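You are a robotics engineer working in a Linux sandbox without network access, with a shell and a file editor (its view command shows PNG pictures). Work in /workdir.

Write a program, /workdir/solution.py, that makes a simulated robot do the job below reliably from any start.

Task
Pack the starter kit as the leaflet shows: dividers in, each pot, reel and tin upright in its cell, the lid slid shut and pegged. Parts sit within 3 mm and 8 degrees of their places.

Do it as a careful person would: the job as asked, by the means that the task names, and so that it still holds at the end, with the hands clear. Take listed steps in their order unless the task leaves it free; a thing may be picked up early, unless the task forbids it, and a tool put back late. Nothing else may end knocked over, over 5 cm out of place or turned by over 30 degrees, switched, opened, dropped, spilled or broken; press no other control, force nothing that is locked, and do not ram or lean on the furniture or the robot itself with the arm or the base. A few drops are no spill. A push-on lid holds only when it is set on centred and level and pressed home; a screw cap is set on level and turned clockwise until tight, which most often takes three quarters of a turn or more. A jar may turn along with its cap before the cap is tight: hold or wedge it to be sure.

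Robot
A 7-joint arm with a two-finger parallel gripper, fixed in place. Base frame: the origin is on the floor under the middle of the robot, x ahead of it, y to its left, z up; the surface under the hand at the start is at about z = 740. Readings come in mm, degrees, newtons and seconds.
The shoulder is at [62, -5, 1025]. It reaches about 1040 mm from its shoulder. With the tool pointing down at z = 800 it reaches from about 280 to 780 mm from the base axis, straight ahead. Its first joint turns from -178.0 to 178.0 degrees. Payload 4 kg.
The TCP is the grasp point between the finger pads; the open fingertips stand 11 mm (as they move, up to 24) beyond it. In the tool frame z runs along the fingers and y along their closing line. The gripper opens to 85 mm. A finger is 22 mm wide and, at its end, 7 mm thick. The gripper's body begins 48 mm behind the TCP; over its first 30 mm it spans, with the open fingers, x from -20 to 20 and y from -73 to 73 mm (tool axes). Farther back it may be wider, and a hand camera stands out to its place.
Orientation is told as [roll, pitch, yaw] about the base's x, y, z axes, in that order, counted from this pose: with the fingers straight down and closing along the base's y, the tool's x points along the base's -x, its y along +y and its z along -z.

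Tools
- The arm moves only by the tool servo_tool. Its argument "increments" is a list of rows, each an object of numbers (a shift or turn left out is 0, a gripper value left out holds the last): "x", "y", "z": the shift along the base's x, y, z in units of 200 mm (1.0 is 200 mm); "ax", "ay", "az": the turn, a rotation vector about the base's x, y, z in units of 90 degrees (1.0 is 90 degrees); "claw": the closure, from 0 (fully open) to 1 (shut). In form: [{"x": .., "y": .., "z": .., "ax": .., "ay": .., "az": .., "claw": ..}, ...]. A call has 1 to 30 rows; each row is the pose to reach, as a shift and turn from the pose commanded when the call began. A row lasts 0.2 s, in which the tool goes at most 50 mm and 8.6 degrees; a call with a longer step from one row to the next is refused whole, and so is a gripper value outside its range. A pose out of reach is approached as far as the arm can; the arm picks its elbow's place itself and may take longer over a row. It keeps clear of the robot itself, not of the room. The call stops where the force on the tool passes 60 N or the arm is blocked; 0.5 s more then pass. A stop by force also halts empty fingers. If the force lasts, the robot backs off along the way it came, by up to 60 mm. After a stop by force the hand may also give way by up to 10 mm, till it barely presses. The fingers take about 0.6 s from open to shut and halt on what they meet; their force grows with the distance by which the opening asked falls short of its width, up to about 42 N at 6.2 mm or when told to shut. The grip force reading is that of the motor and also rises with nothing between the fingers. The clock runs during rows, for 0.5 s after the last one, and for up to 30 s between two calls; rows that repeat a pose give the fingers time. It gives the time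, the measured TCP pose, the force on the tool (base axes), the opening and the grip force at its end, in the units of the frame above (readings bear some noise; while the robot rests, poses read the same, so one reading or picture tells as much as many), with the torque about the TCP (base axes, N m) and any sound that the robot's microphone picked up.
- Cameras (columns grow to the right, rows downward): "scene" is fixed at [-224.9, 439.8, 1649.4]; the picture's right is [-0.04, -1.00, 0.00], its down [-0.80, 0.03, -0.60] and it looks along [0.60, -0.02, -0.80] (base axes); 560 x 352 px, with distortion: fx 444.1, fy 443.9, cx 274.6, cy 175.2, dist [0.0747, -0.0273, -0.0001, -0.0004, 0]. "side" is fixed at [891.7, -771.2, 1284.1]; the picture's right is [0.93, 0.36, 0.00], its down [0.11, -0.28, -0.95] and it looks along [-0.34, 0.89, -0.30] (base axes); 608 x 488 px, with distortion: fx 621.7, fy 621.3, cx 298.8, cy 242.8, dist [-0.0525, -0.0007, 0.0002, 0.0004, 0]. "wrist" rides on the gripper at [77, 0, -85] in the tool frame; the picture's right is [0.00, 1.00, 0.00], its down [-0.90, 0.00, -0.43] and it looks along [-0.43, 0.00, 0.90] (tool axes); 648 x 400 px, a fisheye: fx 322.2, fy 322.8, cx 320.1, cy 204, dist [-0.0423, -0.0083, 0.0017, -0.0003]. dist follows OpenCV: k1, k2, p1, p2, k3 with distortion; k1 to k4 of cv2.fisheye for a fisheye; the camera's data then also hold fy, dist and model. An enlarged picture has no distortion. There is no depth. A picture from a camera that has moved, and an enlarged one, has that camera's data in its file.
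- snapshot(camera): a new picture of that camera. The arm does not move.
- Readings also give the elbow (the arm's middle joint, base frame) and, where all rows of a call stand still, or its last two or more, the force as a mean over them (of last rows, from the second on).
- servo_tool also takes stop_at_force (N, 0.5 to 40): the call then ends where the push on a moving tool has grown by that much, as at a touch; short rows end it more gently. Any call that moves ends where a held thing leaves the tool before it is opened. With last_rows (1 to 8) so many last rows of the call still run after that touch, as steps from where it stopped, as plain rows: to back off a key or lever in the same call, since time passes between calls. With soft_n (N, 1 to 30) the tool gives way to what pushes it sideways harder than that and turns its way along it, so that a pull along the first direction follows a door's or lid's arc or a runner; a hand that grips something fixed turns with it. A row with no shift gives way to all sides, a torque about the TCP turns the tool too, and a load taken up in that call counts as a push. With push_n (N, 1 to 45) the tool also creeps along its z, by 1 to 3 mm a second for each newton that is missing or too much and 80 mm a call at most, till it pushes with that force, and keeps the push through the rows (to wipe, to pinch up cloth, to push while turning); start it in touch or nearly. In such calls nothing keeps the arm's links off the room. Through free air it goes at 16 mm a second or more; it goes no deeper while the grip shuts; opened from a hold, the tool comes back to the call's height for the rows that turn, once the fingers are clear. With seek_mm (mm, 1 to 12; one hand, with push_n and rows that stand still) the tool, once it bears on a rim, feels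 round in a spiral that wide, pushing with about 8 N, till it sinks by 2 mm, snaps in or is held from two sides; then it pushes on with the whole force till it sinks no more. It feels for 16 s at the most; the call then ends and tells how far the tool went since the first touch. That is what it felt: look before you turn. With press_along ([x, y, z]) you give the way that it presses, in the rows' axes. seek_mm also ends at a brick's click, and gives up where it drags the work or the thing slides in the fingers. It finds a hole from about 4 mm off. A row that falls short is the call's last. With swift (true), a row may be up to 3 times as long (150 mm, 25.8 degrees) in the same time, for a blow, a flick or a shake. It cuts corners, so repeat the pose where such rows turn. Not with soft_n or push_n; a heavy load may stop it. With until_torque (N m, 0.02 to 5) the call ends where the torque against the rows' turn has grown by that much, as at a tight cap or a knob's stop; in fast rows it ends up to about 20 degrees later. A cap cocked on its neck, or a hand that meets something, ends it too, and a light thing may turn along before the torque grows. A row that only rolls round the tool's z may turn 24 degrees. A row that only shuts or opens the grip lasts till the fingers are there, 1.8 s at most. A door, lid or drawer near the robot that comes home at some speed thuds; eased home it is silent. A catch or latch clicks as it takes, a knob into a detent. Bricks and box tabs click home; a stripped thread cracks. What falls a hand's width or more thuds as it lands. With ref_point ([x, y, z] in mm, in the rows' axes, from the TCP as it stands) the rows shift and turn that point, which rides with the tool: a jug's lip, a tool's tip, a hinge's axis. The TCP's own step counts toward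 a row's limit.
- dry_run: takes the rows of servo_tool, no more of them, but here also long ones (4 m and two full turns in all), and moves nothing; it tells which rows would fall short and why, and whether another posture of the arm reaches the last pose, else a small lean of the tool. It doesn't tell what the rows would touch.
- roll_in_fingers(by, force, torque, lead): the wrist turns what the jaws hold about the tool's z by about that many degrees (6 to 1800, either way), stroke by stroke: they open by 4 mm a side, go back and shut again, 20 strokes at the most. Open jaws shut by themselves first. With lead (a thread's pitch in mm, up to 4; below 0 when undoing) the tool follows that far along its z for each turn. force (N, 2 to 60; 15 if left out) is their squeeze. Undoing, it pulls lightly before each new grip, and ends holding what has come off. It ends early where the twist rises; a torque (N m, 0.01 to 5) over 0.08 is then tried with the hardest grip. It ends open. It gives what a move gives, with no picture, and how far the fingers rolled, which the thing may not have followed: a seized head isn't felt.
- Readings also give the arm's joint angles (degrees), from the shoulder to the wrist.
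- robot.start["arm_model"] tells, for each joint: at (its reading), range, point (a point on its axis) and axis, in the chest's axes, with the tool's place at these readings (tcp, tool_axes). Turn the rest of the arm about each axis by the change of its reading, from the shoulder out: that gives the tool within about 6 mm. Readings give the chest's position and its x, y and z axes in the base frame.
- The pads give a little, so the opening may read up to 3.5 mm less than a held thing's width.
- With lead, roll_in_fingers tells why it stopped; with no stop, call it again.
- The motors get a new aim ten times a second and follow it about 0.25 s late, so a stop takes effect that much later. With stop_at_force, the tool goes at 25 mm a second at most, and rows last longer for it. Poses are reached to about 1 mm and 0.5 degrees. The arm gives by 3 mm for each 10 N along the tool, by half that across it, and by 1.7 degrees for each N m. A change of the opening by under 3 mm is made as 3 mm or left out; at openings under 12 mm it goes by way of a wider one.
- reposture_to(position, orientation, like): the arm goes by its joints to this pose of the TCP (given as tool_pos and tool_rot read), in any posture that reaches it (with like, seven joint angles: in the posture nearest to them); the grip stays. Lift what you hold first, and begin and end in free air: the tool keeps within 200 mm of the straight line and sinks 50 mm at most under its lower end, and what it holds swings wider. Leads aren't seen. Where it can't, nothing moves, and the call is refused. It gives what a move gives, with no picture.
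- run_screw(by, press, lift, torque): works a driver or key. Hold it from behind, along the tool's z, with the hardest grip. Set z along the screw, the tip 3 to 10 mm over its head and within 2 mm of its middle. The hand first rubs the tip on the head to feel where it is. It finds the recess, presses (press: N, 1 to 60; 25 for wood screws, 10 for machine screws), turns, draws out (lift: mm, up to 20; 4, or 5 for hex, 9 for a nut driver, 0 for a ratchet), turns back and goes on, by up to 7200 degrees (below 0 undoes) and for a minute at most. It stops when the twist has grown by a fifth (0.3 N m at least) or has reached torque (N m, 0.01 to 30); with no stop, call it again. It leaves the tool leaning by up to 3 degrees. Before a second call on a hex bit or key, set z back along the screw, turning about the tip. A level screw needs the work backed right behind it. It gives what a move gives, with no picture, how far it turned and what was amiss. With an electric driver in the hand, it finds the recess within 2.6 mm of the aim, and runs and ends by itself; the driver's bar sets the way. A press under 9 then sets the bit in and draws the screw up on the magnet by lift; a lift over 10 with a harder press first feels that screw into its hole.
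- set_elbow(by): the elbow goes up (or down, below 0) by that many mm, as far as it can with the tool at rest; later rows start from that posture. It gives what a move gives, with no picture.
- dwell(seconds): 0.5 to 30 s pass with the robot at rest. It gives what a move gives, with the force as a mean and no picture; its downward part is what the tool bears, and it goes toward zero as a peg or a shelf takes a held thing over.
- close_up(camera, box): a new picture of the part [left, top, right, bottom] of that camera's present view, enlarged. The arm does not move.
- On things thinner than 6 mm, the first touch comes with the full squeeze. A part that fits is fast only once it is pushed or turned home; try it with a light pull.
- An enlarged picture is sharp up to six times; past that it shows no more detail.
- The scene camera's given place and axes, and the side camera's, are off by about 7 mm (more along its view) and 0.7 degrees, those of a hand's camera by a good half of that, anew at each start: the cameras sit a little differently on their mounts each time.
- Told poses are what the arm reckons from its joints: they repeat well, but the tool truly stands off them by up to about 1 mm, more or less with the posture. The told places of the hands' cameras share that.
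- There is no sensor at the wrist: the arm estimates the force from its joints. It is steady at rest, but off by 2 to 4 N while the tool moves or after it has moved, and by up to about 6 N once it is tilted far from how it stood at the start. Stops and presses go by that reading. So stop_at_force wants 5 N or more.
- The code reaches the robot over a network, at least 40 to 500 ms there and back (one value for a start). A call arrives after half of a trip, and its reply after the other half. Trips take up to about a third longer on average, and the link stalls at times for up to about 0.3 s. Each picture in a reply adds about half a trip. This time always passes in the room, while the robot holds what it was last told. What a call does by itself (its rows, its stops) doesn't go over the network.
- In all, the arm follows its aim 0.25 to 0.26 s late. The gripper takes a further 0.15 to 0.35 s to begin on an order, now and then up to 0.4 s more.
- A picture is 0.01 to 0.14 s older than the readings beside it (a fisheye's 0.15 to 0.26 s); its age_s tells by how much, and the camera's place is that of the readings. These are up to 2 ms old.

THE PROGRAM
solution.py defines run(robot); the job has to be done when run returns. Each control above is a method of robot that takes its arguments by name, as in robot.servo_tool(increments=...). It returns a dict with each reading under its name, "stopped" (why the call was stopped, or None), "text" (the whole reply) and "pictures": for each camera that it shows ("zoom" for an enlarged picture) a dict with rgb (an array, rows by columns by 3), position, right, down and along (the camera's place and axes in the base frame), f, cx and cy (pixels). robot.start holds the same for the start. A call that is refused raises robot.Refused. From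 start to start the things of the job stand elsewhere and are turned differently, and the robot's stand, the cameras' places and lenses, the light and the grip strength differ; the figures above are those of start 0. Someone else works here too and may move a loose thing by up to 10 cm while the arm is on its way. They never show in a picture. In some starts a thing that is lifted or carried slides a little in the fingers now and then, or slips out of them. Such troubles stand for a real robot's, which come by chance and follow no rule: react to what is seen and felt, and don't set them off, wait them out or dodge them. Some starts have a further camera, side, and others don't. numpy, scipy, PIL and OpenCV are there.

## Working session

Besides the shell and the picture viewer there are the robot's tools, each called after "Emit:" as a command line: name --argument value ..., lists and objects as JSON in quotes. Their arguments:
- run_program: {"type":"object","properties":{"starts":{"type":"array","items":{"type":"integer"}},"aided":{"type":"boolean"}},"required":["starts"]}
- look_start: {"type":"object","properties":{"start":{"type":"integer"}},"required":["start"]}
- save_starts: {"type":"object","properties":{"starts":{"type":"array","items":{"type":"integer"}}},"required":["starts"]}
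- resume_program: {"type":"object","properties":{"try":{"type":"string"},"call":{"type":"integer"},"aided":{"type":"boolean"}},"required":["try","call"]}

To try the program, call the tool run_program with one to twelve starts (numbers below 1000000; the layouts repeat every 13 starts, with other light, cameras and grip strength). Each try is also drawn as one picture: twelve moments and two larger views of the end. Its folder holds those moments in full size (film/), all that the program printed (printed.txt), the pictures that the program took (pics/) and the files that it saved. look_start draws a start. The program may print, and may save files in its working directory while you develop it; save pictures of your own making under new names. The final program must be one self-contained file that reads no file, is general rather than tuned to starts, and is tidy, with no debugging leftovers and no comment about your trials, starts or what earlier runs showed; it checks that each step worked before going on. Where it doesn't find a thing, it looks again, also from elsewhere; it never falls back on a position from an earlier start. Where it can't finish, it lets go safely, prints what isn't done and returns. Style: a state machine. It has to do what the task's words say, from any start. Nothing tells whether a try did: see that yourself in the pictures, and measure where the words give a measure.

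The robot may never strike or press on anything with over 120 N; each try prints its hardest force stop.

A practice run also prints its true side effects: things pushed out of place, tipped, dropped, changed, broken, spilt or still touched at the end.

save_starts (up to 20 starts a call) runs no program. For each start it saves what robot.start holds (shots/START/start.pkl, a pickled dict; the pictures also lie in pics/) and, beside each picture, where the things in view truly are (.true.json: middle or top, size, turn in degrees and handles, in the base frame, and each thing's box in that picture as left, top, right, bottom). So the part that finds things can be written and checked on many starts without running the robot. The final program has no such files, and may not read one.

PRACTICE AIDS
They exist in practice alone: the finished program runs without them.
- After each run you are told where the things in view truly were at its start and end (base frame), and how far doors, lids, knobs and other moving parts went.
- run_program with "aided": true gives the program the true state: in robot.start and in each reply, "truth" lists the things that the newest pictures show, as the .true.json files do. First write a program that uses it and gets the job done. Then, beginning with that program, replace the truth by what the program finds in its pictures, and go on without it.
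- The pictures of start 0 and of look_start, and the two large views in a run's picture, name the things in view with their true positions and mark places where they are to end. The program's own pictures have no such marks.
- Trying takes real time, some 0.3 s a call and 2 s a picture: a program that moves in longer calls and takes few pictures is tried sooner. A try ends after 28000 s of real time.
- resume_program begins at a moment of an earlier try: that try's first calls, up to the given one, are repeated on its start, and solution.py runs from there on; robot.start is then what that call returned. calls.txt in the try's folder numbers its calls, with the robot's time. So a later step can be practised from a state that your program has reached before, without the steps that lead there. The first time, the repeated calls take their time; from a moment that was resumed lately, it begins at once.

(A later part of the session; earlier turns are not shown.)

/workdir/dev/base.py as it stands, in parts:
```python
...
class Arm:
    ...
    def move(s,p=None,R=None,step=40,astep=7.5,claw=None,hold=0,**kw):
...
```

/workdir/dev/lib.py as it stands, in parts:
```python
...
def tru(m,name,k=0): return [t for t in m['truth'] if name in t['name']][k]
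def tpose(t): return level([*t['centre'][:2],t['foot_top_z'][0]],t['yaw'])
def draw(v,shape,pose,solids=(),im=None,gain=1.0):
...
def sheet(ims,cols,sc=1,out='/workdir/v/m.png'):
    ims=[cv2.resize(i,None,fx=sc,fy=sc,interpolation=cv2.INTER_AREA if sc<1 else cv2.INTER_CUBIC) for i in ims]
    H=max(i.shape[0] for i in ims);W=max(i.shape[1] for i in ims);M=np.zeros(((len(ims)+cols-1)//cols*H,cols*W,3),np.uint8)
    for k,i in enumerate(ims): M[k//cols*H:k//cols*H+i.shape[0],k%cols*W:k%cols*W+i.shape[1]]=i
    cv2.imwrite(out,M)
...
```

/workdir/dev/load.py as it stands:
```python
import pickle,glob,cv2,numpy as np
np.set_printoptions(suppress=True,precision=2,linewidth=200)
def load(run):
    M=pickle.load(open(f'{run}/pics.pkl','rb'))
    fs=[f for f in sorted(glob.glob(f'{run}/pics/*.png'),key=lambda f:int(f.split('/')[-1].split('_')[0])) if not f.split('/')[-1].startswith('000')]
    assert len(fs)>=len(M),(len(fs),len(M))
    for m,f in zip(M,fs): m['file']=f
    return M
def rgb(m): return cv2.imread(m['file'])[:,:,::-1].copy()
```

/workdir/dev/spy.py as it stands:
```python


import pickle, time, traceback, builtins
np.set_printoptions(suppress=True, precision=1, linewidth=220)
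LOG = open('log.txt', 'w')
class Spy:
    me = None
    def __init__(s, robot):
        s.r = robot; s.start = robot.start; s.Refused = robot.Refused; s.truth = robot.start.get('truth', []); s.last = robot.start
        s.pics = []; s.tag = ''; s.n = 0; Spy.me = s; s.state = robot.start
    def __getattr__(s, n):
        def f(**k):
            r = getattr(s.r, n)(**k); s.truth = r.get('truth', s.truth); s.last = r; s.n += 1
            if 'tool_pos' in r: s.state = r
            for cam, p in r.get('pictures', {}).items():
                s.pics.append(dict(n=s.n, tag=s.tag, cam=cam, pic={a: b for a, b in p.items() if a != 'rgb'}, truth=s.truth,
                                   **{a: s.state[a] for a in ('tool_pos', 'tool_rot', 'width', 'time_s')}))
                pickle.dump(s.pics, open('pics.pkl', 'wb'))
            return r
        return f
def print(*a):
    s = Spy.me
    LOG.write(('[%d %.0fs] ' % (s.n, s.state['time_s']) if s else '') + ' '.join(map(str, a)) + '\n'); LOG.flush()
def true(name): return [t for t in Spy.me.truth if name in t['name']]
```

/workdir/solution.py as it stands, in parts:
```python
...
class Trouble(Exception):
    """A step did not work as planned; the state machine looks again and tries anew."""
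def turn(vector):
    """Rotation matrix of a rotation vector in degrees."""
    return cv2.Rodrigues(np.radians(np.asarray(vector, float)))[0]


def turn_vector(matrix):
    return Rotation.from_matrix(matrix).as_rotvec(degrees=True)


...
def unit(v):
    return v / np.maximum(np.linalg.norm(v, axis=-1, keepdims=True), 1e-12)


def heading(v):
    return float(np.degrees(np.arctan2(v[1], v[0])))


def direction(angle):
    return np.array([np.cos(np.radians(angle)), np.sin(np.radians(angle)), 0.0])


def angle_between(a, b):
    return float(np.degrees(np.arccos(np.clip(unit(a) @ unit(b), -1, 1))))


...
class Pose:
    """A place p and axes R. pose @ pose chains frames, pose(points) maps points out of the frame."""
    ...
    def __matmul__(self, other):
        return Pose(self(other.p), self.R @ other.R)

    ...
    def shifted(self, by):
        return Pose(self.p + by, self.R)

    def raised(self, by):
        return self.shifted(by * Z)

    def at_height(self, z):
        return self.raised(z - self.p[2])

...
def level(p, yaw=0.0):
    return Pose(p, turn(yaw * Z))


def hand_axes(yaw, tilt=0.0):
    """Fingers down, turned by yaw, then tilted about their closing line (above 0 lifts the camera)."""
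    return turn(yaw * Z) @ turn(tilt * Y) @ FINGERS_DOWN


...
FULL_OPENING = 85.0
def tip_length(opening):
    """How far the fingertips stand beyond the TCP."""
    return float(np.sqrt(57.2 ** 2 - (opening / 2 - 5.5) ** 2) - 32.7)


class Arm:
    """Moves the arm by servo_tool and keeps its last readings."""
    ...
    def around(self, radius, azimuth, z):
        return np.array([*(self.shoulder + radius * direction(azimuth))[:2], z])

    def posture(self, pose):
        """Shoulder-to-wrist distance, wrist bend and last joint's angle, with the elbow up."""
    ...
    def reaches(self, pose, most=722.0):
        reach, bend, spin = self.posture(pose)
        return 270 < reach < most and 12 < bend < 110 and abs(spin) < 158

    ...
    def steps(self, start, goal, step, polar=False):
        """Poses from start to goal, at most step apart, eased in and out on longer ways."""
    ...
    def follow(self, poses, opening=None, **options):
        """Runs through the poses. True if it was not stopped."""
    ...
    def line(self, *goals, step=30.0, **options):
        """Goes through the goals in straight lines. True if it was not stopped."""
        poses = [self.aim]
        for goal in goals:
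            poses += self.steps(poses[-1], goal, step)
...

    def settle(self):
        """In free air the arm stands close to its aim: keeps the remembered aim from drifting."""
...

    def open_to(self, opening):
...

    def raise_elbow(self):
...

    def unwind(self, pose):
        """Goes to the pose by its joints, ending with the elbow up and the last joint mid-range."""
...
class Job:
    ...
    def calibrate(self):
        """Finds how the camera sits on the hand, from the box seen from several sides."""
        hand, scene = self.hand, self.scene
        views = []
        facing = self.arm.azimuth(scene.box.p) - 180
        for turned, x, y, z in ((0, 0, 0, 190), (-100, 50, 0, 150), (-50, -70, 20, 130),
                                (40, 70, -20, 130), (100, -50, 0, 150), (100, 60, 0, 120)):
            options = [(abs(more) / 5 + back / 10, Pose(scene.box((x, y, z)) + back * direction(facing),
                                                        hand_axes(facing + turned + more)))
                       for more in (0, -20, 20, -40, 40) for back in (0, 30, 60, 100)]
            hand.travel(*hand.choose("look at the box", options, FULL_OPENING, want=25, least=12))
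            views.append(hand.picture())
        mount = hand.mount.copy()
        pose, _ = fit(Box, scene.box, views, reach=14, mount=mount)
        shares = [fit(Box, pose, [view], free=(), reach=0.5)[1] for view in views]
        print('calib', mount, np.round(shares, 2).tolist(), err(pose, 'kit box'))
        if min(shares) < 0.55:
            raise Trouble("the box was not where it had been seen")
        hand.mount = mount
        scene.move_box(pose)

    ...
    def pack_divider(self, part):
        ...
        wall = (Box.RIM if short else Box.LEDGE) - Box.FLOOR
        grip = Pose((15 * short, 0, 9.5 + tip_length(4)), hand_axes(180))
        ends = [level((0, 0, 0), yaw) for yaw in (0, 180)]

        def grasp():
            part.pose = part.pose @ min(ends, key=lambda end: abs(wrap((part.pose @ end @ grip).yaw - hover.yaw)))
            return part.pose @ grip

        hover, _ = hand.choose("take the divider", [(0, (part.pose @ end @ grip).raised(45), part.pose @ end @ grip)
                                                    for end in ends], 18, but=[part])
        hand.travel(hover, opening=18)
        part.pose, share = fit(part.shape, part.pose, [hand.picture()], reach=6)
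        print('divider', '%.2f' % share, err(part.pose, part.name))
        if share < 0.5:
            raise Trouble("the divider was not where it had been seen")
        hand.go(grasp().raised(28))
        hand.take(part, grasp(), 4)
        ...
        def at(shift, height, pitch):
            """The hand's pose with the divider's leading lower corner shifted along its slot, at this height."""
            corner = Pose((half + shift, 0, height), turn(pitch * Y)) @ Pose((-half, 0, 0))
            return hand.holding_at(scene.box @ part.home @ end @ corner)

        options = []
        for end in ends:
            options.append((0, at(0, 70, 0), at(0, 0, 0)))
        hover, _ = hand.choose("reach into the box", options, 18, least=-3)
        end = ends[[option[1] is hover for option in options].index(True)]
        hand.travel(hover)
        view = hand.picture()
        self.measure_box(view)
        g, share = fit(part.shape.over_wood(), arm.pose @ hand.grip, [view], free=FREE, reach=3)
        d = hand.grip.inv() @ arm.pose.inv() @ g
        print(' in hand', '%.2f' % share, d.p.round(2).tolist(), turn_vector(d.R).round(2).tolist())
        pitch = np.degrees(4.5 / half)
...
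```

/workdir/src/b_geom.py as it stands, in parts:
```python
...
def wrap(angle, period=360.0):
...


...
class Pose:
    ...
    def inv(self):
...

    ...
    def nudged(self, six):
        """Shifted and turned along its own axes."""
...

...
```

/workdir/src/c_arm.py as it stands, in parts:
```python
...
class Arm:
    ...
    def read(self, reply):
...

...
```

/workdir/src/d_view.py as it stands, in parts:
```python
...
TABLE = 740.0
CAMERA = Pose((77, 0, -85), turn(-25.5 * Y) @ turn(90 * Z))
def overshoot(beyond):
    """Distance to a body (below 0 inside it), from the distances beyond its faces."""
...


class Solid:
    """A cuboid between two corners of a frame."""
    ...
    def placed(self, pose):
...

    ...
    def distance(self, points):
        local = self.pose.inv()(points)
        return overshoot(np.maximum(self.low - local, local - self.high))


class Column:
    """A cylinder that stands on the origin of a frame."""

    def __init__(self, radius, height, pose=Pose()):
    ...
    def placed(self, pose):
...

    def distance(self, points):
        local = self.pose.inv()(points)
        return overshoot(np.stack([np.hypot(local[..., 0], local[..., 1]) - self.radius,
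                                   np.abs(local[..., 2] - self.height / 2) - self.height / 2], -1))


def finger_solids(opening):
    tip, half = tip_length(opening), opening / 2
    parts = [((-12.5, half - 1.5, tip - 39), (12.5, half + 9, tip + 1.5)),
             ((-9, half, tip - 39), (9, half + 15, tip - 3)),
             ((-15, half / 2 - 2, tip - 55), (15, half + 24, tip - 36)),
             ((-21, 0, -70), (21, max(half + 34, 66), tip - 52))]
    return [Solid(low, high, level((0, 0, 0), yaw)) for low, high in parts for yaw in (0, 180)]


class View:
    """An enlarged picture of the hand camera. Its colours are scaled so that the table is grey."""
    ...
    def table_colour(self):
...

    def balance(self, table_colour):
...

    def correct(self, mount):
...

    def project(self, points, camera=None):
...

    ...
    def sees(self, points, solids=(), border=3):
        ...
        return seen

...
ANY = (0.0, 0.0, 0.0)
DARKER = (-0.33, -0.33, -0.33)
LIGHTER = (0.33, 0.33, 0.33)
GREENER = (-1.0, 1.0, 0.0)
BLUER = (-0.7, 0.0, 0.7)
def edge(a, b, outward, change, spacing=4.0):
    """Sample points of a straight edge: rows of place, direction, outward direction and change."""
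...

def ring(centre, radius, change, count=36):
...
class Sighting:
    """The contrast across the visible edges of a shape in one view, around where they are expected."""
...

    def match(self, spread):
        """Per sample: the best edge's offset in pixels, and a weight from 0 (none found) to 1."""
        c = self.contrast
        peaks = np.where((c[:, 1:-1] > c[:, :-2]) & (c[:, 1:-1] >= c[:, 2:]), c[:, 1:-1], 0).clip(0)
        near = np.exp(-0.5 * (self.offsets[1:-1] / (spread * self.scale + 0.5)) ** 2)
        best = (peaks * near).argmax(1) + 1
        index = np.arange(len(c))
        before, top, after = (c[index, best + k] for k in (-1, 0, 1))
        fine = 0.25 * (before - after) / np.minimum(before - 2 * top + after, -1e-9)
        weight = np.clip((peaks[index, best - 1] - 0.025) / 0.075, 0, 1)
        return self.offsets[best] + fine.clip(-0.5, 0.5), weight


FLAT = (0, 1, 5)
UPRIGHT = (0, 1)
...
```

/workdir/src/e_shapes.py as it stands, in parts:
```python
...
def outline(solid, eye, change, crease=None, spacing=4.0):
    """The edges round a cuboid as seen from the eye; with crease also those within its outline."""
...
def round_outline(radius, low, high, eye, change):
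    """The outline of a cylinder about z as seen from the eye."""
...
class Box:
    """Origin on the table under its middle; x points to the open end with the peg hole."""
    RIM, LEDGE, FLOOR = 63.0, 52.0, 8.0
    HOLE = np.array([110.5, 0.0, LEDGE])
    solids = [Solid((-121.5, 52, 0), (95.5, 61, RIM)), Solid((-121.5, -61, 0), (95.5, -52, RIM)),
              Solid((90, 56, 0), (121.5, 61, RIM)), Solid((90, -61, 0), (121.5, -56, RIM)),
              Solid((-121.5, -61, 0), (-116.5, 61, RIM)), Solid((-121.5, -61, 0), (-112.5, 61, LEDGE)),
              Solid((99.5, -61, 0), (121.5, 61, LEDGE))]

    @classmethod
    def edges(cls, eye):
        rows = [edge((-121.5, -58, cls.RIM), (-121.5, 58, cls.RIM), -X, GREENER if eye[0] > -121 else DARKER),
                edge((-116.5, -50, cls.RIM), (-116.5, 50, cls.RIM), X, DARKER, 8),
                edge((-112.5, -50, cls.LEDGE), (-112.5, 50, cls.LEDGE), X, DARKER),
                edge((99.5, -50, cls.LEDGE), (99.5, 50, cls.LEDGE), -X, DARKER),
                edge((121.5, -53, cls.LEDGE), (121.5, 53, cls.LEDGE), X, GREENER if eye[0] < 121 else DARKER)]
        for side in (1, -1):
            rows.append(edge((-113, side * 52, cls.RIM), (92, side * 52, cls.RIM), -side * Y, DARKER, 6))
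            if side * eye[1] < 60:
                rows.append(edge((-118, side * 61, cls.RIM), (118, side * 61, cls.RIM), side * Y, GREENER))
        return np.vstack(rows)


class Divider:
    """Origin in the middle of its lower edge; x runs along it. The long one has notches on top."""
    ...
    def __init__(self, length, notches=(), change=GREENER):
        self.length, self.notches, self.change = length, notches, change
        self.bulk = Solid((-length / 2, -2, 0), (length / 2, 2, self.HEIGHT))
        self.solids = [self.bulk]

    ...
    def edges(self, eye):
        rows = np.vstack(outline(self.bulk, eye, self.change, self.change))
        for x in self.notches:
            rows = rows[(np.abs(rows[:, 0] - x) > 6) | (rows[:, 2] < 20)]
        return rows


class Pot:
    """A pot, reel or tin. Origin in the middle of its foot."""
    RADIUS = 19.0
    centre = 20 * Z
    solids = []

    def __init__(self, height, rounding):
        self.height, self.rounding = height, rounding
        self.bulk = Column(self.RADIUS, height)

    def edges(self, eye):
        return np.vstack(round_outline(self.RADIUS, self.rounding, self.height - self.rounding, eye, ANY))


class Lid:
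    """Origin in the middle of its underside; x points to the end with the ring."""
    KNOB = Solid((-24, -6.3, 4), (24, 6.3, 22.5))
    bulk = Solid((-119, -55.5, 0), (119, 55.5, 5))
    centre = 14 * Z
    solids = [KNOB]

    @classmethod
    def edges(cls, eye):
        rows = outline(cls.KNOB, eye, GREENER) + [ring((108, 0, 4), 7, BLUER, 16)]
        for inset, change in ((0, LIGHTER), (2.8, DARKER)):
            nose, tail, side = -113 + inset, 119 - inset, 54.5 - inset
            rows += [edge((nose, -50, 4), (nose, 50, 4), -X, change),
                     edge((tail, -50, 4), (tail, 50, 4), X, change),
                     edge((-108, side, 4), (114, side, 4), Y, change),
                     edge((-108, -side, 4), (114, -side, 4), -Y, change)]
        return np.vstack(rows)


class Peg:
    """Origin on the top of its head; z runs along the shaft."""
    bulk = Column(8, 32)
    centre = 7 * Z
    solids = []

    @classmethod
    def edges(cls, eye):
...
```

View /workdir/v/m.png

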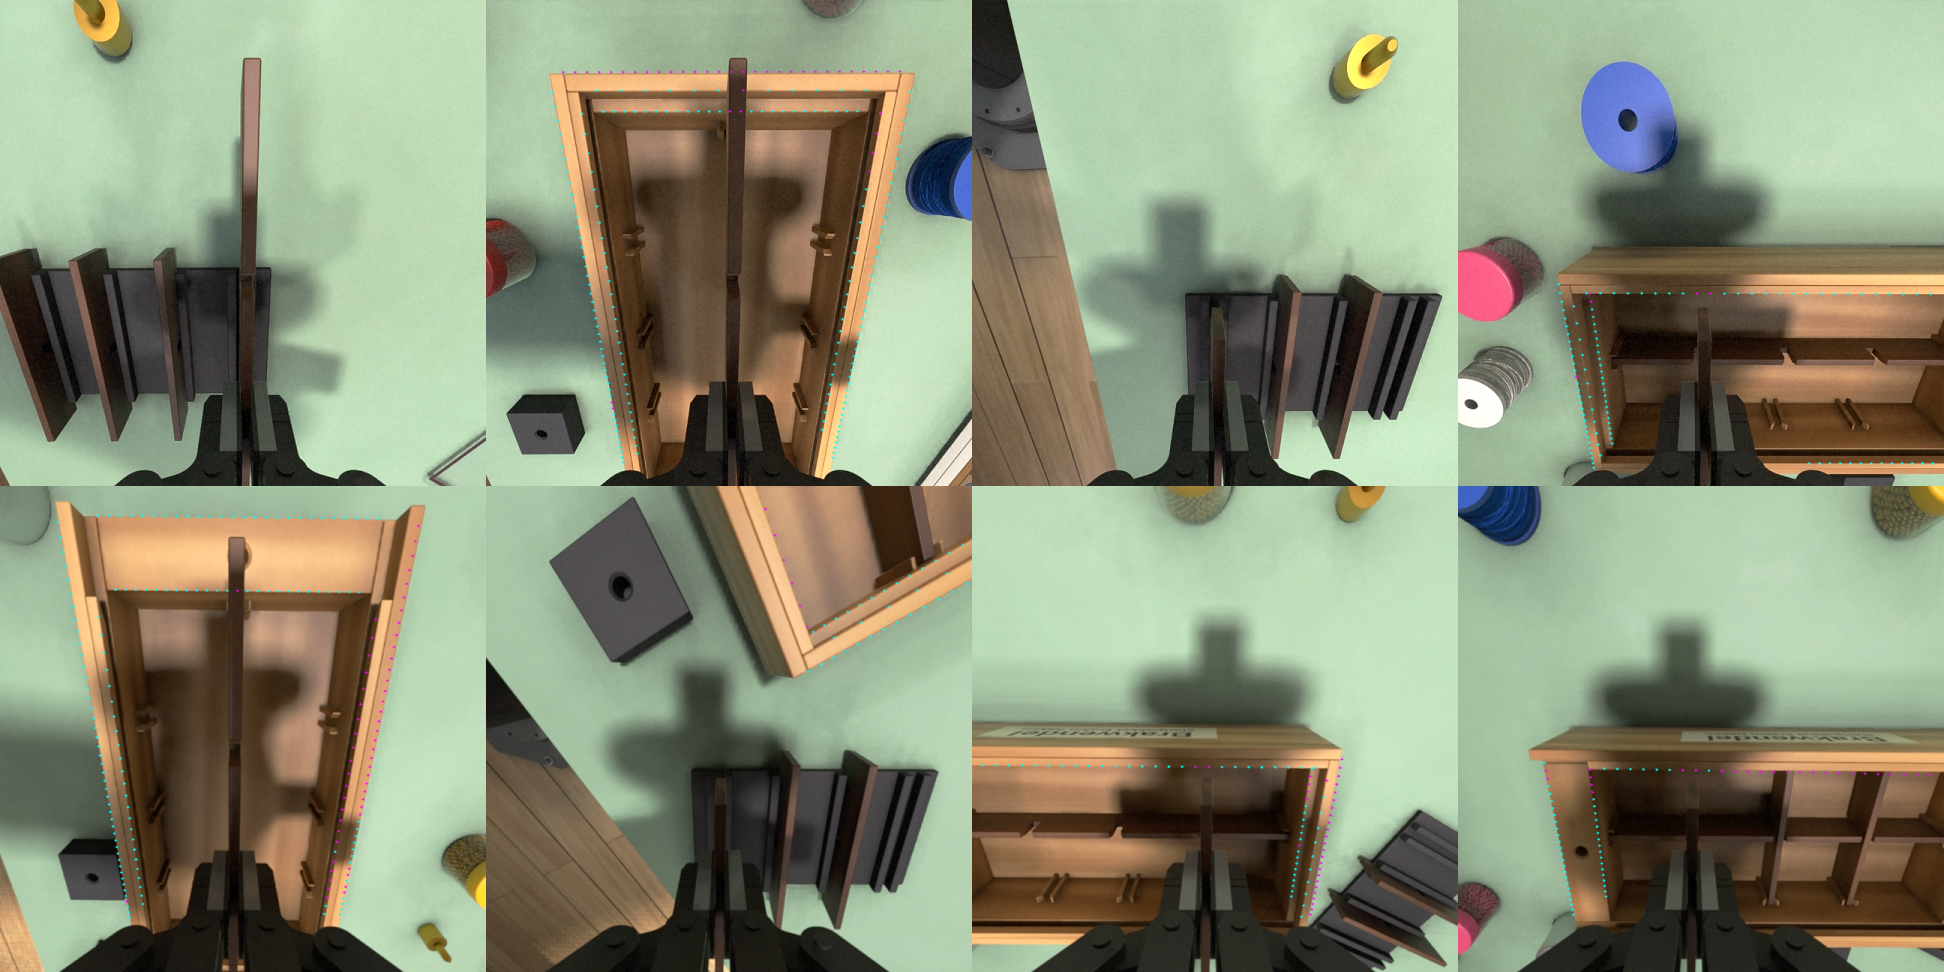

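```bash
cd /workdir && python - <<'EOF'
import re
p='src/d_view.py'; s=open(p).read()
s=s.replace("""             ((-15, half / 2 - 2, tip - 55), (15, half + 24, tip - 36)),
             ((-21, 0, -70), (21, max(half + 34, 66), tip - 52))]""","""             ((-10, half / 2 - 2, tip - 60), (10, half + 24, tip - 38)),
             ((-18, 0, -70), (18, max(half + 30, 60), tip - 58))]""")
i=s.index("FLAT = (0, 1, 5)")
s=s[:i]+'''MOUNT_PLAY = np.array([3.0, 3.0, 3.0, 0.35, 0.35, 0.35])


def flat(shift, twist=0.0):
    """The play of a thing that stays on its support: along its three axes, then about them."""
    return np.array([shift, shift, 0, 0, 0, twist], float)


def search(shape, pose, views, play, solids=()):
    """The pose within the play at which the shape's edges meet the most contrast."""
    free = np.flatnonzero(play)
    count = (41, 31, 21, 11, 7, 5)[len(free) - 1]
    grid = np.array(list(itertools.product(np.linspace(-1, 1, count), repeat=len(free))))
    score = -0.01 * (grid ** 2).sum(1)
    for view in views:
        s = Sighting(view, shape, pose, 1.5 * play[:3].max() + 1.5 * play[3:].max(), solids)
        if len(s.places) > 3:
            slopes = np.array([s.shifts(pose.nudged(0.01 * play * np.eye(6)[axis])) for axis in free]) / 0.01
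            blur = 1 + 2 * int(2 * np.abs(slopes).max(0).mean() / count)
            contrast = maximum_filter(s.contrast.clip(0, 0.1) + 0.1 * s.contrast.clip(0, 0.5), (1, blur))
            index = np.rint(2 * (grid @ slopes - s.offsets[0])).astype(int).clip(0, len(s.offsets) - 1)
            score += contrast[np.arange(len(contrast)), index].sum(1)
    six = np.zeros(6)
    six[free] = grid[score.argmax()] * play[free]
    return pose.nudged(six)


def fit(shape, start, views, play, reach=1.5, solids=(), mount=None):
    """Moves the shape within its play till its edges lie on those in the views.

    Returns the pose and the share of its edges that were found. A mount that is given is fitted too.
    """
    play = np.r_[play, MOUNT_PLAY * (mount is not None)]
    free = np.flatnonzero(play)
    stiffness = 1 / play[free] ** 2
    state = np.r_[np.zeros(6), np.zeros(6) if mount is None else mount]
    for spread in [reach / 2 ** k for k in range(6) if reach / 2 ** k > 0.6] + [0.6, 0.4]:
        sightings = [Sighting(view, shape, start.nudged(state), 2 * spread, solids) for view in views]
        sightings = [s for s in sightings if len(s.places) > 3]
        if not sightings:
            return start, 0.0
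        offsets, weights = np.hstack([s.match(spread) for s in sightings])
        scales = np.concatenate([np.full(len(s.places), s.scale) for s in sightings])

        def misses(x):
            """In mm, across the edges."""
            shifts = [s.shifts(start.nudged(x), None if mount is None else s.view.told.nudged(x[6:]))
                      for s in sightings]
            return (np.concatenate(shifts) - offsets) / scales

        if len(free):
            miss, step = misses(state), np.zeros(len(free))
            slopes = np.array([misses(state + 0.01 * np.eye(12)[axis]) - miss for axis in free]).T / 0.01
            for width in spread * np.array([2, 1, 0.7, 0.5, 0.35, 0.35]):
                weighted = slopes.T * weights / (1 + ((miss + slopes @ step) / width) ** 2) ** 2
                step = -np.linalg.solve(weighted @ slopes + np.diag(stiffness),
                                        weighted @ miss + stiffness * state[free])
            state[free] += step
        if mount is not None:
            mount[:] = state[6:]
            for view in views:
                view.correct(mount)
    return start.nudged(state), float(np.mean(weights * (np.abs(misses(state)) < 0.3 + 0.7 / scales)))


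def locate(shape, pose, views, play, solids=()):
    return fit(shape, search(shape, pose, views, play, solids), views, play, solids=solids)
'''
s=s.replace('''    def match(self, spread):''','''    def shifts(self, pose, camera=None):
        """How far the samples move across their edges, in pixels, with the shape at this pose."""
        return ((self.view.project(pose(self.places), camera) - self.pixels) * self.normals).sum(1)

    def match(self, spread):''')
s=s.replace("MOUNT_PLAY = np.array([3.0, 3.0, 3.0, 0.35, 0.35, 0.35])","MOUNT_PLAY = np.array([2.0, 2.0, 2.0, 0.25, 0.25, 0.25])")
open(p,'w').write(s)
p='src/e_shapes.py'; s=open(p).read()
s=s.replace("""            if side * eye[1] < 60:
                rows.append(edge((-118, side * 61, cls.RIM), (118, side * 61, cls.RIM), side * Y, GREENER))
""","""            rows.append(edge((-118, side * 61, cls.RIM), (118, side * 61, cls.RIM), side * Y,
                             GREENER if side * eye[1] < 64 else DARKER))
            if side * eye[1] > 70:
                rows.append(edge((-118, side * 61, 0), (118, side * 61, 0), side * Y, GREENER, 8))
""")
open(p,'w').write(s)
EOF
cat > dev/t4.py <<'EOF'
exec(open('/workdir/dev/lib.py').read())
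import sys,time
ims=[]; rng=np.random.default_rng(0)
for r,sel in (('runs/010_start7',(35,55)),('runs/010_start3',(34,53,91)),('runs/010_start5',(34,53,54,55))):
    M=load(r); col=np.median(np.vstack([view(m).table_colour() for m in M if m['tag']=='survey']),0)
    V=[view(m,col) for m in M if m['tag']=='calib']; mount=np.zeros(6); P,sh=fit(Box,tpose(tru(M[5],'kit box')),V,flat(10,5),reach=12,mount=mount); print(r,mount,sh)
    for m in M[10:]:
        if not [t for t in m['truth'] if t['name']=='kit box']: continue
        T=tpose(tru(m,'kit box')); v=view(m,col,mount)
        if not v.sees(T([[0,40,63],[0,-40,63.]])).any(): continue
        t0=time.time(); Q,s=locate(Box,T.nudged(flat(5,2)*rng.uniform(-1,1,6)),[v],flat(7,3)); print(m['n'],'%.2f'%s,(T.inv()@Q).p[:2],'%.2f'%wrap(Q.yaw-T.yaw),'%.2fs'%(time.time()-t0))
        if m['n'] in sel: ims.append(draw(v,Box,Q,gain=1.3))
sheet(ims,4,0.6)
EOF
python dev/t4.py
```

```text
runs/010_start7 [-3.33 -6.23  4.21  0.26  0.   -0.02] 0.9119787756209227
35 0.97 [-0.28  0.11] -0.18 0.09s
43 1.00 [-0.3   0.23] -0.20 0.06s
55 0.89 [-0.28 -0.3 ] -0.08 0.07s
63 0.79 [-0.03  0.15] -0.16 0.07s
75 0.89 [-0.49 -0.28] -0.22 0.07s
83 0.94 [-0.26 -0.1 ] -0.22 0.06s
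94 0.87 [-0.26 -0.23] -0.23 0.05s
102 0.92 [-0.4  -0.26] -0.15 0.06s
runs/010_start3 [ 0.06 -0.74 -1.89  0.02  0.25 -0.52] 0.8678910191365468
34 0.83 [ 0.03 -0.17] 0.13 0.06s
42 0.95 [0.39 0.81] 0.09 0.06s
53 0.79 [0.58 0.63] 0.07 0.06s
61 0.87 [-0.1   0.84] -0.23 0.06s
72 0.80 [-0.87  0.83] -0.10 0.07s
80 0.81 [-0.17 -0.11] -0.11 0.06s
91 0.83 [0.02 0.78] -0.06 0.06s
99 0.86 [-0.42  0.29] -0.20 0.05s
runs/010_start5 [ 1.15 -0.07  3.31 -0.09  0.05  0.23] 0.964534412018086
34 0.96 [ 0.26 -0.51] -0.10 0.07s
42 1.00 [ 0.42 -0.1 ] -0.07 0.07s
54 0.86 [0.29 0.1 ] -0.06 0.06s
62 0.89 [ 0.4  -1.04] -0.12 0.05s
```

```bash
cd /workdir && cat dev/e5.py dev/e6.py | head -90; python - <<'EOF'
import json,glob
t=json.load(open('/workdir/shots/0/pics/000_scene.true.json')) if glob.glob('/workdir/shots/0/pics/000_scene.true.json') else None
print(glob.glob('/workdir/shots/0/*'),glob.glob('/workdir/shots/0/pics/*'))
import pickle
M=pickle.load(open('/workdir/runs/010_start3/pics.pkl','rb'))
for x in M[2]['truth']: print(x)
EOF
```

```text
np.set_printoptions(suppress=True,precision=1,linewidth=200)
class Spy:
    def __init__(s,robot): s.r=robot; s.start=robot.start; s.Refused=robot.Refused; s.truth=robot.start['truth']; s.last=None
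    def __getattr__(s,n):
        def f(**k):
            r=getattr(s.r,n)(**k); s.truth=r.get('truth',s.truth); s.last=r; return r
        return f
LOG=open('log.txt','w')
def print(*a): LOG.write(' '.join(map(str,a))+'\n'); LOG.flush()
def run(robot):
    robot=Spy(robot); a=Arm(robot); out=[]
    T0=[dict(t) for t in robot.truth]
    def cur(i): return robot.truth[i]
    def moved(skip):
        return
        for i,(t,u) in enumerate(zip(T0,robot.truth)):
            if i!=skip and np.linalg.norm(np.subtract(t['centre'],u['centre']))>4:
                print('MOVED',robot.last['time_s'],t['name'],t['centre'],u['centre'],t['yaw'],u['yaw'],'hand',a.pose.p); T0[i]=dict(u)
    p=a.around(450,a.azimuth(a.pose.p),1000); a.unwind(Pose(p,hand_axes(a.azimuth(p)-180)))
    box=np.array(T0[0]['centre'])
    todo=[i for i,t in enumerate(T0) if t['name']=='short divider'][:2]+[i for i,t in enumerate(T0) if t['size'][0]==38 and a.radius(np.array(t['centre']))<700][:5]
    for i in todo:
        for k in range(2):
            t=cur(i); c=np.array(t['centre']); div=t['size'][0]>50; w=4 if div else 38
            best=None
            for yaw in ([t['yaw'],t['yaw']+180] if div else np.arange(0,360,15.)):
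                G=Pose([c[0],c[1],t['foot_top_z'][1]-(18.5 if div else 30)+tip_length(w)],hand_axes(yaw))
                if not a.reaches(G): continue
                cl=min(np.hypot(*(np.array(u['centre'])-G([0,s*35,0]))[:2])-(60 if u['name']=='kit box' else 0) for j,u in enumerate(robot.truth) if j!=i for s in(-1,1))
                if best is None or cl>best[0]: best=(cl,G)
            G=best[1]
            a.follow(a.steps(a.aim,G.at_height(900),45,True),opening=w+14); moved(-1)
            a.line(G.raised(35 if div else 42)); moved(-1)
            if np.linalg.norm(np.array(cur(i)['centre'])-c)<3: break
            a.line(G.at_height(900))
        a.line(G,step=10); moved(-1); a.open_to(0)
        def rel():
            u=cur(i); return '%s t%d y%d w%.1f'%(a.pose.inv()(u['centre']).round(0),u['tilt'],wrap(u['yaw']-a.pose.yaw),a.width), a.pose.inv()(u['centre']),u['tilt']
        s0,r0,t0=rel(); log=[]
        B=Pose([box[0],box[1],870],G.R)
        for nm,P in [('lift',G.raised(30)),('up',G.at_height(870)),('carry',B),('low',B.at_height(858)),('back',G.at_height(870)),('down',G.raised(20))]:
            a.line(P); s,r,tt=rel(); moved(i)
            if np.linalg.norm(r-r0)>1.9 or abs(tt-t0)>1 or a.stopped: log.append('%s@%.0f %s %s'%(nm,robot.last['time_s'],s,(a.stopped or '')[:16])); r0=r;t0=tt
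            if a.width<w-3.6: log.append('LOST '+str([cur(i)[k] for k in ('centre','yaw','tilt')])); break
        print(t['name'],s0,log)
        if a.width>w-3.6: a.line(G,step=4,stop_at_force=8)
        a.open_to(w+10); a.line(a.aim.at_height(880)); T0[i]=dict(cur(i))
def run(robot):
    robot=Spy(robot); a=Arm(robot)
    c=robot.start['pictures']['scene']; mid=a.azimuth(c['position']+c['along']*(740-c['position'][2])/c['along'][2])
    def snap(tag): robot.tag=tag; return robot.snapshot(camera='wrist')['pictures']['wrist']
    def zoom(tag,box=(174,20,474,320)): robot.tag=tag; return robot.close_up(camera='wrist',box=list(box))
    offs=[-32,0,32]
    if a.azimuth(a.pose.p)>mid: offs=offs[::-1]
    for k,o in enumerate(offs):
        P=Pose(a.around(540,mid+o,1070),hand_axes(mid+o-180,20))
        if k==0: a.unwind(P)
        else: a.follow(a.steps(a.aim,P,45,True))
        snap('survey'); print(a.joints,a.pose.p-P.p)
    def go(P,h=960):
        a.follow(a.steps(a.aim,a.aim.at_height(max(h,a.aim.p[2])),45)+a.steps(a.aim.at_height(max(h,a.aim.p[2])),P.at_height(h),45,True)+a.steps(P.at_height(h),P,40)); a.settle()
    b=true('kit box')[0]; B=np.array(b['centre']); az=a.azimuth(B)
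    P=Pose(a.around(600,az+8,1080),hand_axes(az+8-180,55)); a.follow(a.steps(a.aim,P,45,True)); snap('leaflet'); zoom('leaflet',(124,0,524,300))
    a.follow(a.steps(a.aim,Pose(a.around(500,az,1000),hand_axes(az-180)),45,True))
    for dy,z in [(0,930),(-100,900),(-50,870),(50,900),(100,870)]:
        go(Pose([B[0],B[1],z],hand_axes(az-180+dy)),z); zoom('box',(144,0,504,300))
    def lookat(p,d,tag,box=(174,20,474,320)):
        az=a.azimuth(p)
        for tilt in (10,20,30,40,50,60):
            R=hand_axes(az-180,tilt); P=Pose(p-R@(np.array([77,0,-85])+d*np.array([-.3,0,.954])),R)
            if a.reaches(P): break
        go(P); zoom(tag,box)
    t=true('short div')[1]; lookat(np.array(t['centre']),260,'rack',(144,0,504,300))
    for t in (true('short div')[0],true('long div')[0]):
        y=t['yaw']+(180 if abs(wrap(t['yaw']-a.azimuth(np.array(t['centre']))))<90 else 0)
        go(Pose([*t['centre'][:2],840],hand_axes(y)),880); zoom(t['name'],(144,0,504,300))
    lookat(np.array(true('lid')[0]['centre']),270,'lid',(144,0,504,300))
    lookat(np.array(true('locking')[0]['centre']),200,'peg',(244,70,404,230))
    for n in ('tin','white','green'):
        t=true(n)[0]
        if a.radius(np.array(t['centre']))<700:
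            go(Pose([*t['centre'][:2],850],hand_axes(a.azimuth(np.array(t['centre']))-90)),900); zoom(n,(224,110,424,310))
['/workdir/shots/0/start.pkl', '/workdir/shots/0/pics'] ['/workdir/shots/0/pics/000_wrist.true.json', '/workdir/shots/0/pics/000_scene.png', '/workdir/shots/0/pics/000_side.true.json', '/workdir/shots/0/pics/000_wrist.json', '/workdir/shots/0/pics/000_scene.json', '/workdir/shots/0/pics/000_scene.true.json', '/workdir/shots/0/pics/000_wrist.png', '/workdir/shots/0/pics/000_side.json', '/workdir/shots/0/pics/000_side.png']
{'name': 'kit box', 'centre': [437.0, 300.0, 771.0], 'size': [243.0, 122.0, 63.0], 'yaw': 135.0, 'tilt': 0, 'foot_top_z': [740.0, 803.0]}
{'name': 'long divider', 'centre': [586.0, 110.0, 759.0], 'size': [211.0, 4.0, 28.0], 'yaw': -73.0, 'tilt': 0, 'foot_top_z': [745.0, 773.0]}
{'name': 'short divider', 'centre': [482.0, 79.0, 759.0], 'size': [103.0, 4.0, 28.0], 'yaw': -73.0, 'tilt': 0, 'foot_top_z': [745.0, 773.0]}
{'name': 'short divider', 'centre': [517.0, 89.0, 759.0], 'size': [103.0, 4.0, 28.0], 'yaw': -73.0, 'tilt': 0, 'foot_top_z': [745.0, 773.0]}
{'name': 'short divider', 'centre': [551.0, 100.0, 759.0], 'size': [103.0, 4.0, 28.0], 'yaw': -73.0, 'tilt': 0, 'foot_top_z': [745.0, 773.0]}
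{'name': 'red bead pot', 'centre': [142.0, 395.0, 760.0], 'size': [38.0, 38.0, 40.0], 'yaw': -45.0, 'tilt': 0, 'foot_top_z': [740.0, 780.0]}
{'name': 'yellow bead pot', 'centre': [598.0, 385.0, 760.0], 'size': [38.0, 38.0, 40.0], 'yaw': 55.0, 'tilt': 0, 'foot_top_z': [740.0, 780.0]}
{'name': 'green bead pot', 'centre': [97.0, 622.0, 760.0], 'size': [38.0, 38.0, 40.0], 'yaw': 61.0, 'tilt': 0, 'foot_top_z': [740.0, 780.0]}
{'name': 'purple bead pot', 'centre': [264.0, 490.0, 760.0], 'size': [38.0, 38.0, 40.0], 'yaw': -39.0, 'tilt': 0, 'foot_top_z': [740.0, 780.0]}
{'name': 'pink bead pot', 'centre': [223.0, 401.0, 760.0], 'size': [38.0, 38.0, 40.0], 'yaw': 128.0, 'tilt': 0, 'foot_top_z': [740.0, 780.0]}
{'name': 'white thread reel', 'centre': [290.0, 554.0, 760.0], 'size': [38.0, 38.0, 40.0], 'yaw': -20.0, 'tilt': 0, 'foot_top_z': [740.0, 780.0]}
{'name': 'blue thread reel', 'centre': [455.0, 520.0, 760.0], 'size': [38.0, 38.0, 40.0], 'yaw': 49.0, 'tilt': 0, 'foot_top_z': [740.0, 780.0]}
{'name': 'clasp tin', 'centre': [257.0, 325.0, 759.0], 'size': [38.0, 38.0, 38.0], 'yaw': 48.0, 'tilt': 0, 'foot_top_z': [740.0, 778.0]}
{'name': 'sliding lid', 'centre': [784.0, 154.0, 752.0], 'size': [238.0, 111.0, 24.0], 'yaw': 125.0, 'tilt': 0, 'foot_top_z': [740.0, 764.0]}
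{'name': 'locking peg', 'centre': [646.0, 325.0, 756.0], 'size': [16.0, 16.0, 32.0], 'yaw': -54.0, 'tilt': 180, 'foot_top_z': [740.0, 772.0]}
{'name': 'peg block', 'centre': [410.0, 184.0, 751.0], 'size': [40.0, 40.0, 22.0], 'yaw': -45.0, 'tilt': 0, 'foot_top_z': [740.0, 762.0]}
```

```bash
cd /workdir && python - <<'EOF'
p='src/e_shapes.py'; s=open(p).read()
i=s.index("class Pot:")
s=s[:i]+'''class Pot:
    """A pot, reel or tin. Origin in the middle of its foot."""
    radius, waist = 19.0, 20.0
    centre = waist * Z
    solids = []

    def __init__(self, height, rounding, flanks=True):
        self.height, self.rounding, self.flanks = height, rounding, flanks
        self.bulk = [Column(self.radius, height)]

    def top_only(self):
        return Pot(self.height, self.rounding, False)

    def edges(self, eye):
        if not self.flanks:
            return ring((self.height - self.rounding) * Z, self.radius, ANY, 48)
        return np.vstack(round_outline(self.radius, self.rounding, self.height - self.rounding, eye, ANY))


class Lid:
    """Origin in the middle of its underside; x points to the end with the ring."""
    NOSE, HALF_WIDTH = -119.0, 55.5
    RING = np.array([108.0, 0.0, 4.0])
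    centre = 14 * Z
    solids = [Solid((-24, -6.3, 4), (24, 6.3, 22.5))]
    bulk = [Solid((NOSE, -HALF_WIDTH, 0), (-NOSE, HALF_WIDTH, 5)), Solid((-25, -7, 4), (25, 7, 24))]

    def edges(self, eye):
        rows = outline(self.solids[0], eye, GREENER) + [ring(self.RING, 7, BLUER, 16)]
        for inset, change in ((0, LIGHTER), (2.8, DARKER)):
            nose, tail, side = -113 + inset, 119 - inset, 54.5 - inset
            rows += [edge((nose, -50, 4), (nose, 50, 4), -X, change),
                     edge((tail, -50, 4), (tail, 50, 4), X, change),
                     edge((-108, side, 4), (114, side, 4), Y, change),
                     edge((-108, -side, 4), (114, -side, 4), -Y, change)]
        return np.vstack(rows)


class Peg:
    """Origin on the tip of its shaft; z runs to its head."""
    radius, waist, height = 8.0, 22.5, 32.0
    centre = 25 * Z
    solids = []
    bulk = [Column(3, 18), Column(radius, 14, Pose(18 * Z))]

    def edges(self, eye):
        return np.vstack(round_outline(self.radius, 18, 30.8, eye, BLUER) + round_outline(3, 1.5, 17, eye, ANY))


class Part:
    """A thing to pack. home is its place in the box, pose where it was last seen (None if lost)."""

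    def __init__(self, name, shape, home):
        self.name, self.shape, self.home = name, shape, home
        self.pose, self.packed, self.troubles = None, False, 0


def kit_parts():
    """The parts and their places, in the order of the leaflet."""
    parts = [Part("long divider", Divider(211, (-54, 0, 54)), level((-6.5, 0, Box.FLOOR)))]
    parts += [Part("short divider", Divider(103), level((x, 0, Box.FLOOR), 90)) for x in (-60.5, -6.5, 47.5)]
    rows = {27: ("red pot", "yellow pot", "green pot", "purple pot"),
            -27: ("pink pot", "white reel", "blue reel", "clasp tin")}
    for y, names in rows.items():
        for x, name in zip((-87.5, -33.5, 20.5, 74.5), names):
            shape = Pot(38, 1.5) if "tin" in name else Pot(40, 0 if "reel" in name else 1.2)
            parts.append(Part(name, shape, level((x, y, Box.FLOOR))))
    return parts + [Part("lid", Lid(), level((2.5, 0, Box.LEDGE))), Part("peg", Peg(), level(Box.HOLE - 14 * Z))]
'''
s=s.replace('''        self.bulk = Solid((-length / 2, -2, 0), (length / 2, 2, self.HEIGHT))
        self.solids = [self.bulk]''','''        self.bulk = self.solids = [Solid((-length / 2, -2, 0), (length / 2, 2, self.HEIGHT))]''')
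s=s.replace("outline(self.bulk, eye, self.change, self.change)","outline(self.bulk[0], eye, self.change, self.change)")
open(p,'w').write(s)

p='src/d_view.py'; s=open(p).read()
s=s.replace('''        return overshoot(np.maximum(self.low - local, local - self.high))
''','''        return overshoot(np.maximum(self.low - local, local - self.high))

    def points(self):
        spans = [np.linspace(low, high, 2 + int((high - low) / 25)) for low, high in zip(self.low, self.high)]
        return self.pose(list(itertools.product(*spans)))
''')
s=s.replace('''                                   np.abs(local[..., 2] - self.height / 2) - self.height / 2], -1))
''','''                                   np.abs(local[..., 2] - self.height / 2) - self.height / 2], -1))

    def points(self):
        return self.pose([self.radius * direction(angle) + z * Z
                          for angle in range(0, 360, 45) for z in (0, self.height)])
''')
open(p,'w').write(s)
EOF
cat > src/f_scene.py <<'EOF'


# ---------------------------------------------------------------- what is known of the table

RACK = Solid((-40, -70, 0), (40, 70, 13))
PEG_BLOCK = Solid((-20, -20, 0), (20, 20, 22))
LEAFLET = Solid((-210, 0, 0), (210, 297, 1), Pose(R=turn(63 * X)))


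def hand_balls(opening):
    """The hand as rows of a point in the tool frame and a radius."""
    tip, half = tip_length(opening), opening / 2
    finger = [(x, half + y, tip - z, 0) for x in (-11, 0, 11) for y in (0, 7.5) for z in (0, 12, 24, 37)]
    finger += [(x, half + 13, tip - z, 0) for x in (-7.3, 0, 7.3) for z in (6, 16, 26, 37)]
    finger += [(x, y, z, 13) for x in (-7, 7) for y, z in
               ((half + 10, tip - 50), (half / 2 + 36, tip / 2 - 52), (half / 4 + 50, -62))]
    body = [(0, 0, -z, 41) for z in (88, 120)] + [(0, 0, -z, 48) for z in (160, 200, 250, 310)]
    body += [(89, y, -95, 25) for y in (-12, 12)] + [(66, y, -150, 27) for y in (-22, 22)]
    body += [(-41, y, -z, 20) for y in (-12, 12) for z in (90, 110)]
    return np.vstack([finger, np.array(finger) * [1, -1, 1, 1], body])


def bulk_balls(bulk, pose=Pose()):
    points = pose(np.vstack([body.points() for body in bulk]))
    return np.c_[points, np.zeros(len(points))]


def tips_above(pose, opening, z):
    """The hand's pose, raised as far as needed to keep the fingertips above z."""
    corners = [(x, y * (opening / 2 + 7.5), tip_length(opening)) for x in (-11, 11) for y in (-1, 1)]
    return pose.raised(max(0.0, z - pose(corners)[:, 2].min()))


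def clearance(poses, balls, bodies):
    """For each pose, the least gap between the balls and the bodies (or the table, for all but points)."""
    points = np.array([pose(balls[:, :3]) for pose in poses])
    gaps = np.where(balls[:, 3] > 0, points[..., 2] - TABLE, np.inf)
    for body in bodies:
        gaps = np.minimum(gaps, body.distance(points))
    return (gaps - balls[:, 3]).min(1)


class Scene:
    """Where the things were last seen."""

    def __init__(self):
        self.parts = kit_parts()
        self.dividers, self.pots, (self.lid, self.peg) = self.parts[:4], self.parts[4:-2], self.parts[-2:]
        self.box = self.rack = self.peg_block = self.leaflet = self.table = None
        self.walls = []

    def move_box(self, pose):
        for part in self.parts:
            if part.packed:
                part.pose = pose @ self.box.inv() @ part.pose
        self.box = pose

    def obstacles(self, but=()):
        """All known bodies but those of the given parts; Box stands for the box with what is packed."""
        bodies = list(self.walls)
        for solid, pose in ((RACK, self.rack), (PEG_BLOCK, self.peg_block), (LEAFLET, self.leaflet)):
            if pose is not None:
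                bodies.append(solid.placed(pose))
        if self.box is not None and Box not in but:
            bodies += [solid.placed(self.box) for solid in Box.solids]
        for part in self.parts:
            if part.pose is not None and part not in but and not (part.packed and Box in but):
                bodies += [body.placed(part.pose) for body in part.shape.bulk]
        return bodies

    def room(self, points, but=()):
        """For points on the table: how far it is to the nearest thing or to the table's edge."""
        gaps = self.table.margin(points)
        for body in self.obstacles(but):
            gaps = np.minimum(gaps, body.distance(points + 3 * Z))
        return gaps if Box in but else np.minimum(gaps, Box.OUTSIDE.placed(self.box).distance(points + 3 * Z))
EOF
sed -i 's|    HOLE = np.array(\[110.5, 0.0, LEDGE\])|&\n    OUTSIDE = Solid((-121.5, -61, 0), (121.5, 61, RIM))|' src/e_shapes.py
cat > src/h_hand.py <<'EOF'


# ---------------------------------------------------------------- moving, looking and gripping

CRUISE = 865.0
WIDE = (124, 0, 524, 300)
NEAR = (144, 0, 504, 300)


class Hand:
    """The arm with its camera, in the scene: moves that keep clear, looks and grips."""

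    def __init__(self, robot, scene):
        self.robot, self.scene, self.arm = robot, scene, Arm(robot)
        self.mount = np.zeros(6)
        self.table_colour = None
        self.held = self.held_width = self.grip = None

    def picture(self, window=NEAR):
        reply = self.robot.close_up(camera="wrist", box=list(window))
        view = View(reply["pictures"]["zoom"], self.arm.pose, self.arm.width)
        view.correct(self.mount)
        if self.table_colour is not None:
            view.balance(self.table_colour)
        return view

    def balls(self, opening):
        balls = hand_balls(opening)
        return balls if self.held is None else np.vstack([balls, bulk_balls(self.held.shape.bulk, self.grip)])

    def rank(self, options, opening, but=(), want=8.0, least=1.0):
        """Takes options of (cost, hand poses, anything more), adds costs for tight room and awkward reach,
        and sorts them. Those that can't be taken are left out."""
        options = [option for option in options if all(self.arm.reaches(pose) for pose in option[1])]
        if not options:
            return []
        poses = [pose for option in options for pose in option[1]]
        gaps = clearance(poses, hand_balls(opening), self.scene.obstacles([self.held, *but]))
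        present = self.arm.posture(self.arm.aim)[2]
        ranked = []
        for (cost, *rest), gap in zip(options, gaps.reshape(len(options), -1).min(1)):
            spin = self.arm.posture(rest[0][0])[2]
            if gap >= least:
                ranked.append((cost + max(0, want - gap) + abs(spin - present) / 300
                               + max(0, abs(spin) - 130) / 30, *rest))
        return sorted(ranked, key=lambda option: option[0])

    def choose(self, what, options, opening, **rules):
        ranked = self.rank(options, opening, **rules)
        if not ranked:
            raise Trouble(f"no room or reach to {what}")
        return ranked[0][1:]

    def lifted(self, pose, height):
        """The pose at this height or above, drawn in as far as the arm's reach asks."""
        pose = pose.at_height(max(height, pose.p[2]))
        while self.arm.posture(pose)[0] > 724 and self.arm.radius(pose.p) > 300:
            pose = pose.shifted(-4 * direction(self.arm.azimuth(pose.p)))
        return pose

    def travel(self, goal, opening=None, height=CRUISE):
        """Goes up, round and down to the goal on the lowest way that keeps clear of all known things."""
        arm = self.arm
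        balls = self.balls(max(arm.width, opening or 0))
        bodies = self.scene.obstacles([self.held])
        ways = []
        for rise, radius in itertools.product((0, 30, 80, 160), (None, 560, 460)):
            first, last = self.lifted(arm.aim, height + rise), self.lifted(goal, height + rise)
            stops = [first, last]
            if radius:
                stops[1:1] = [pose.shifted(min(0, radius - arm.radius(pose.p)) * direction(arm.azimuth(pose.p)))
                              for pose in (first, last)]
            across = [pose for a, b in zip(stops, stops[1:]) for pose in arm.steps(a, b, 40, polar=True)]
            gaps = clearance(across, balls, bodies)
            gap = min(gaps.min(), 12) - 50 * any(not 240 < arm.posture(pose)[0] < 733 for pose in across)
            ways.append((gap, first, across))
            if gap >= min(12, gaps[0] - 1, gaps[-1] - 1) > 5:
                ways = ways[-1:]
                break
        gap, first, across = max(ways, key=lambda way: way[0])
        if gap < 2:
            raise Trouble("no free way")
        if opening is not None and np.linalg.norm(first.p - arm.aim.p) > 3:
            self.go(first)
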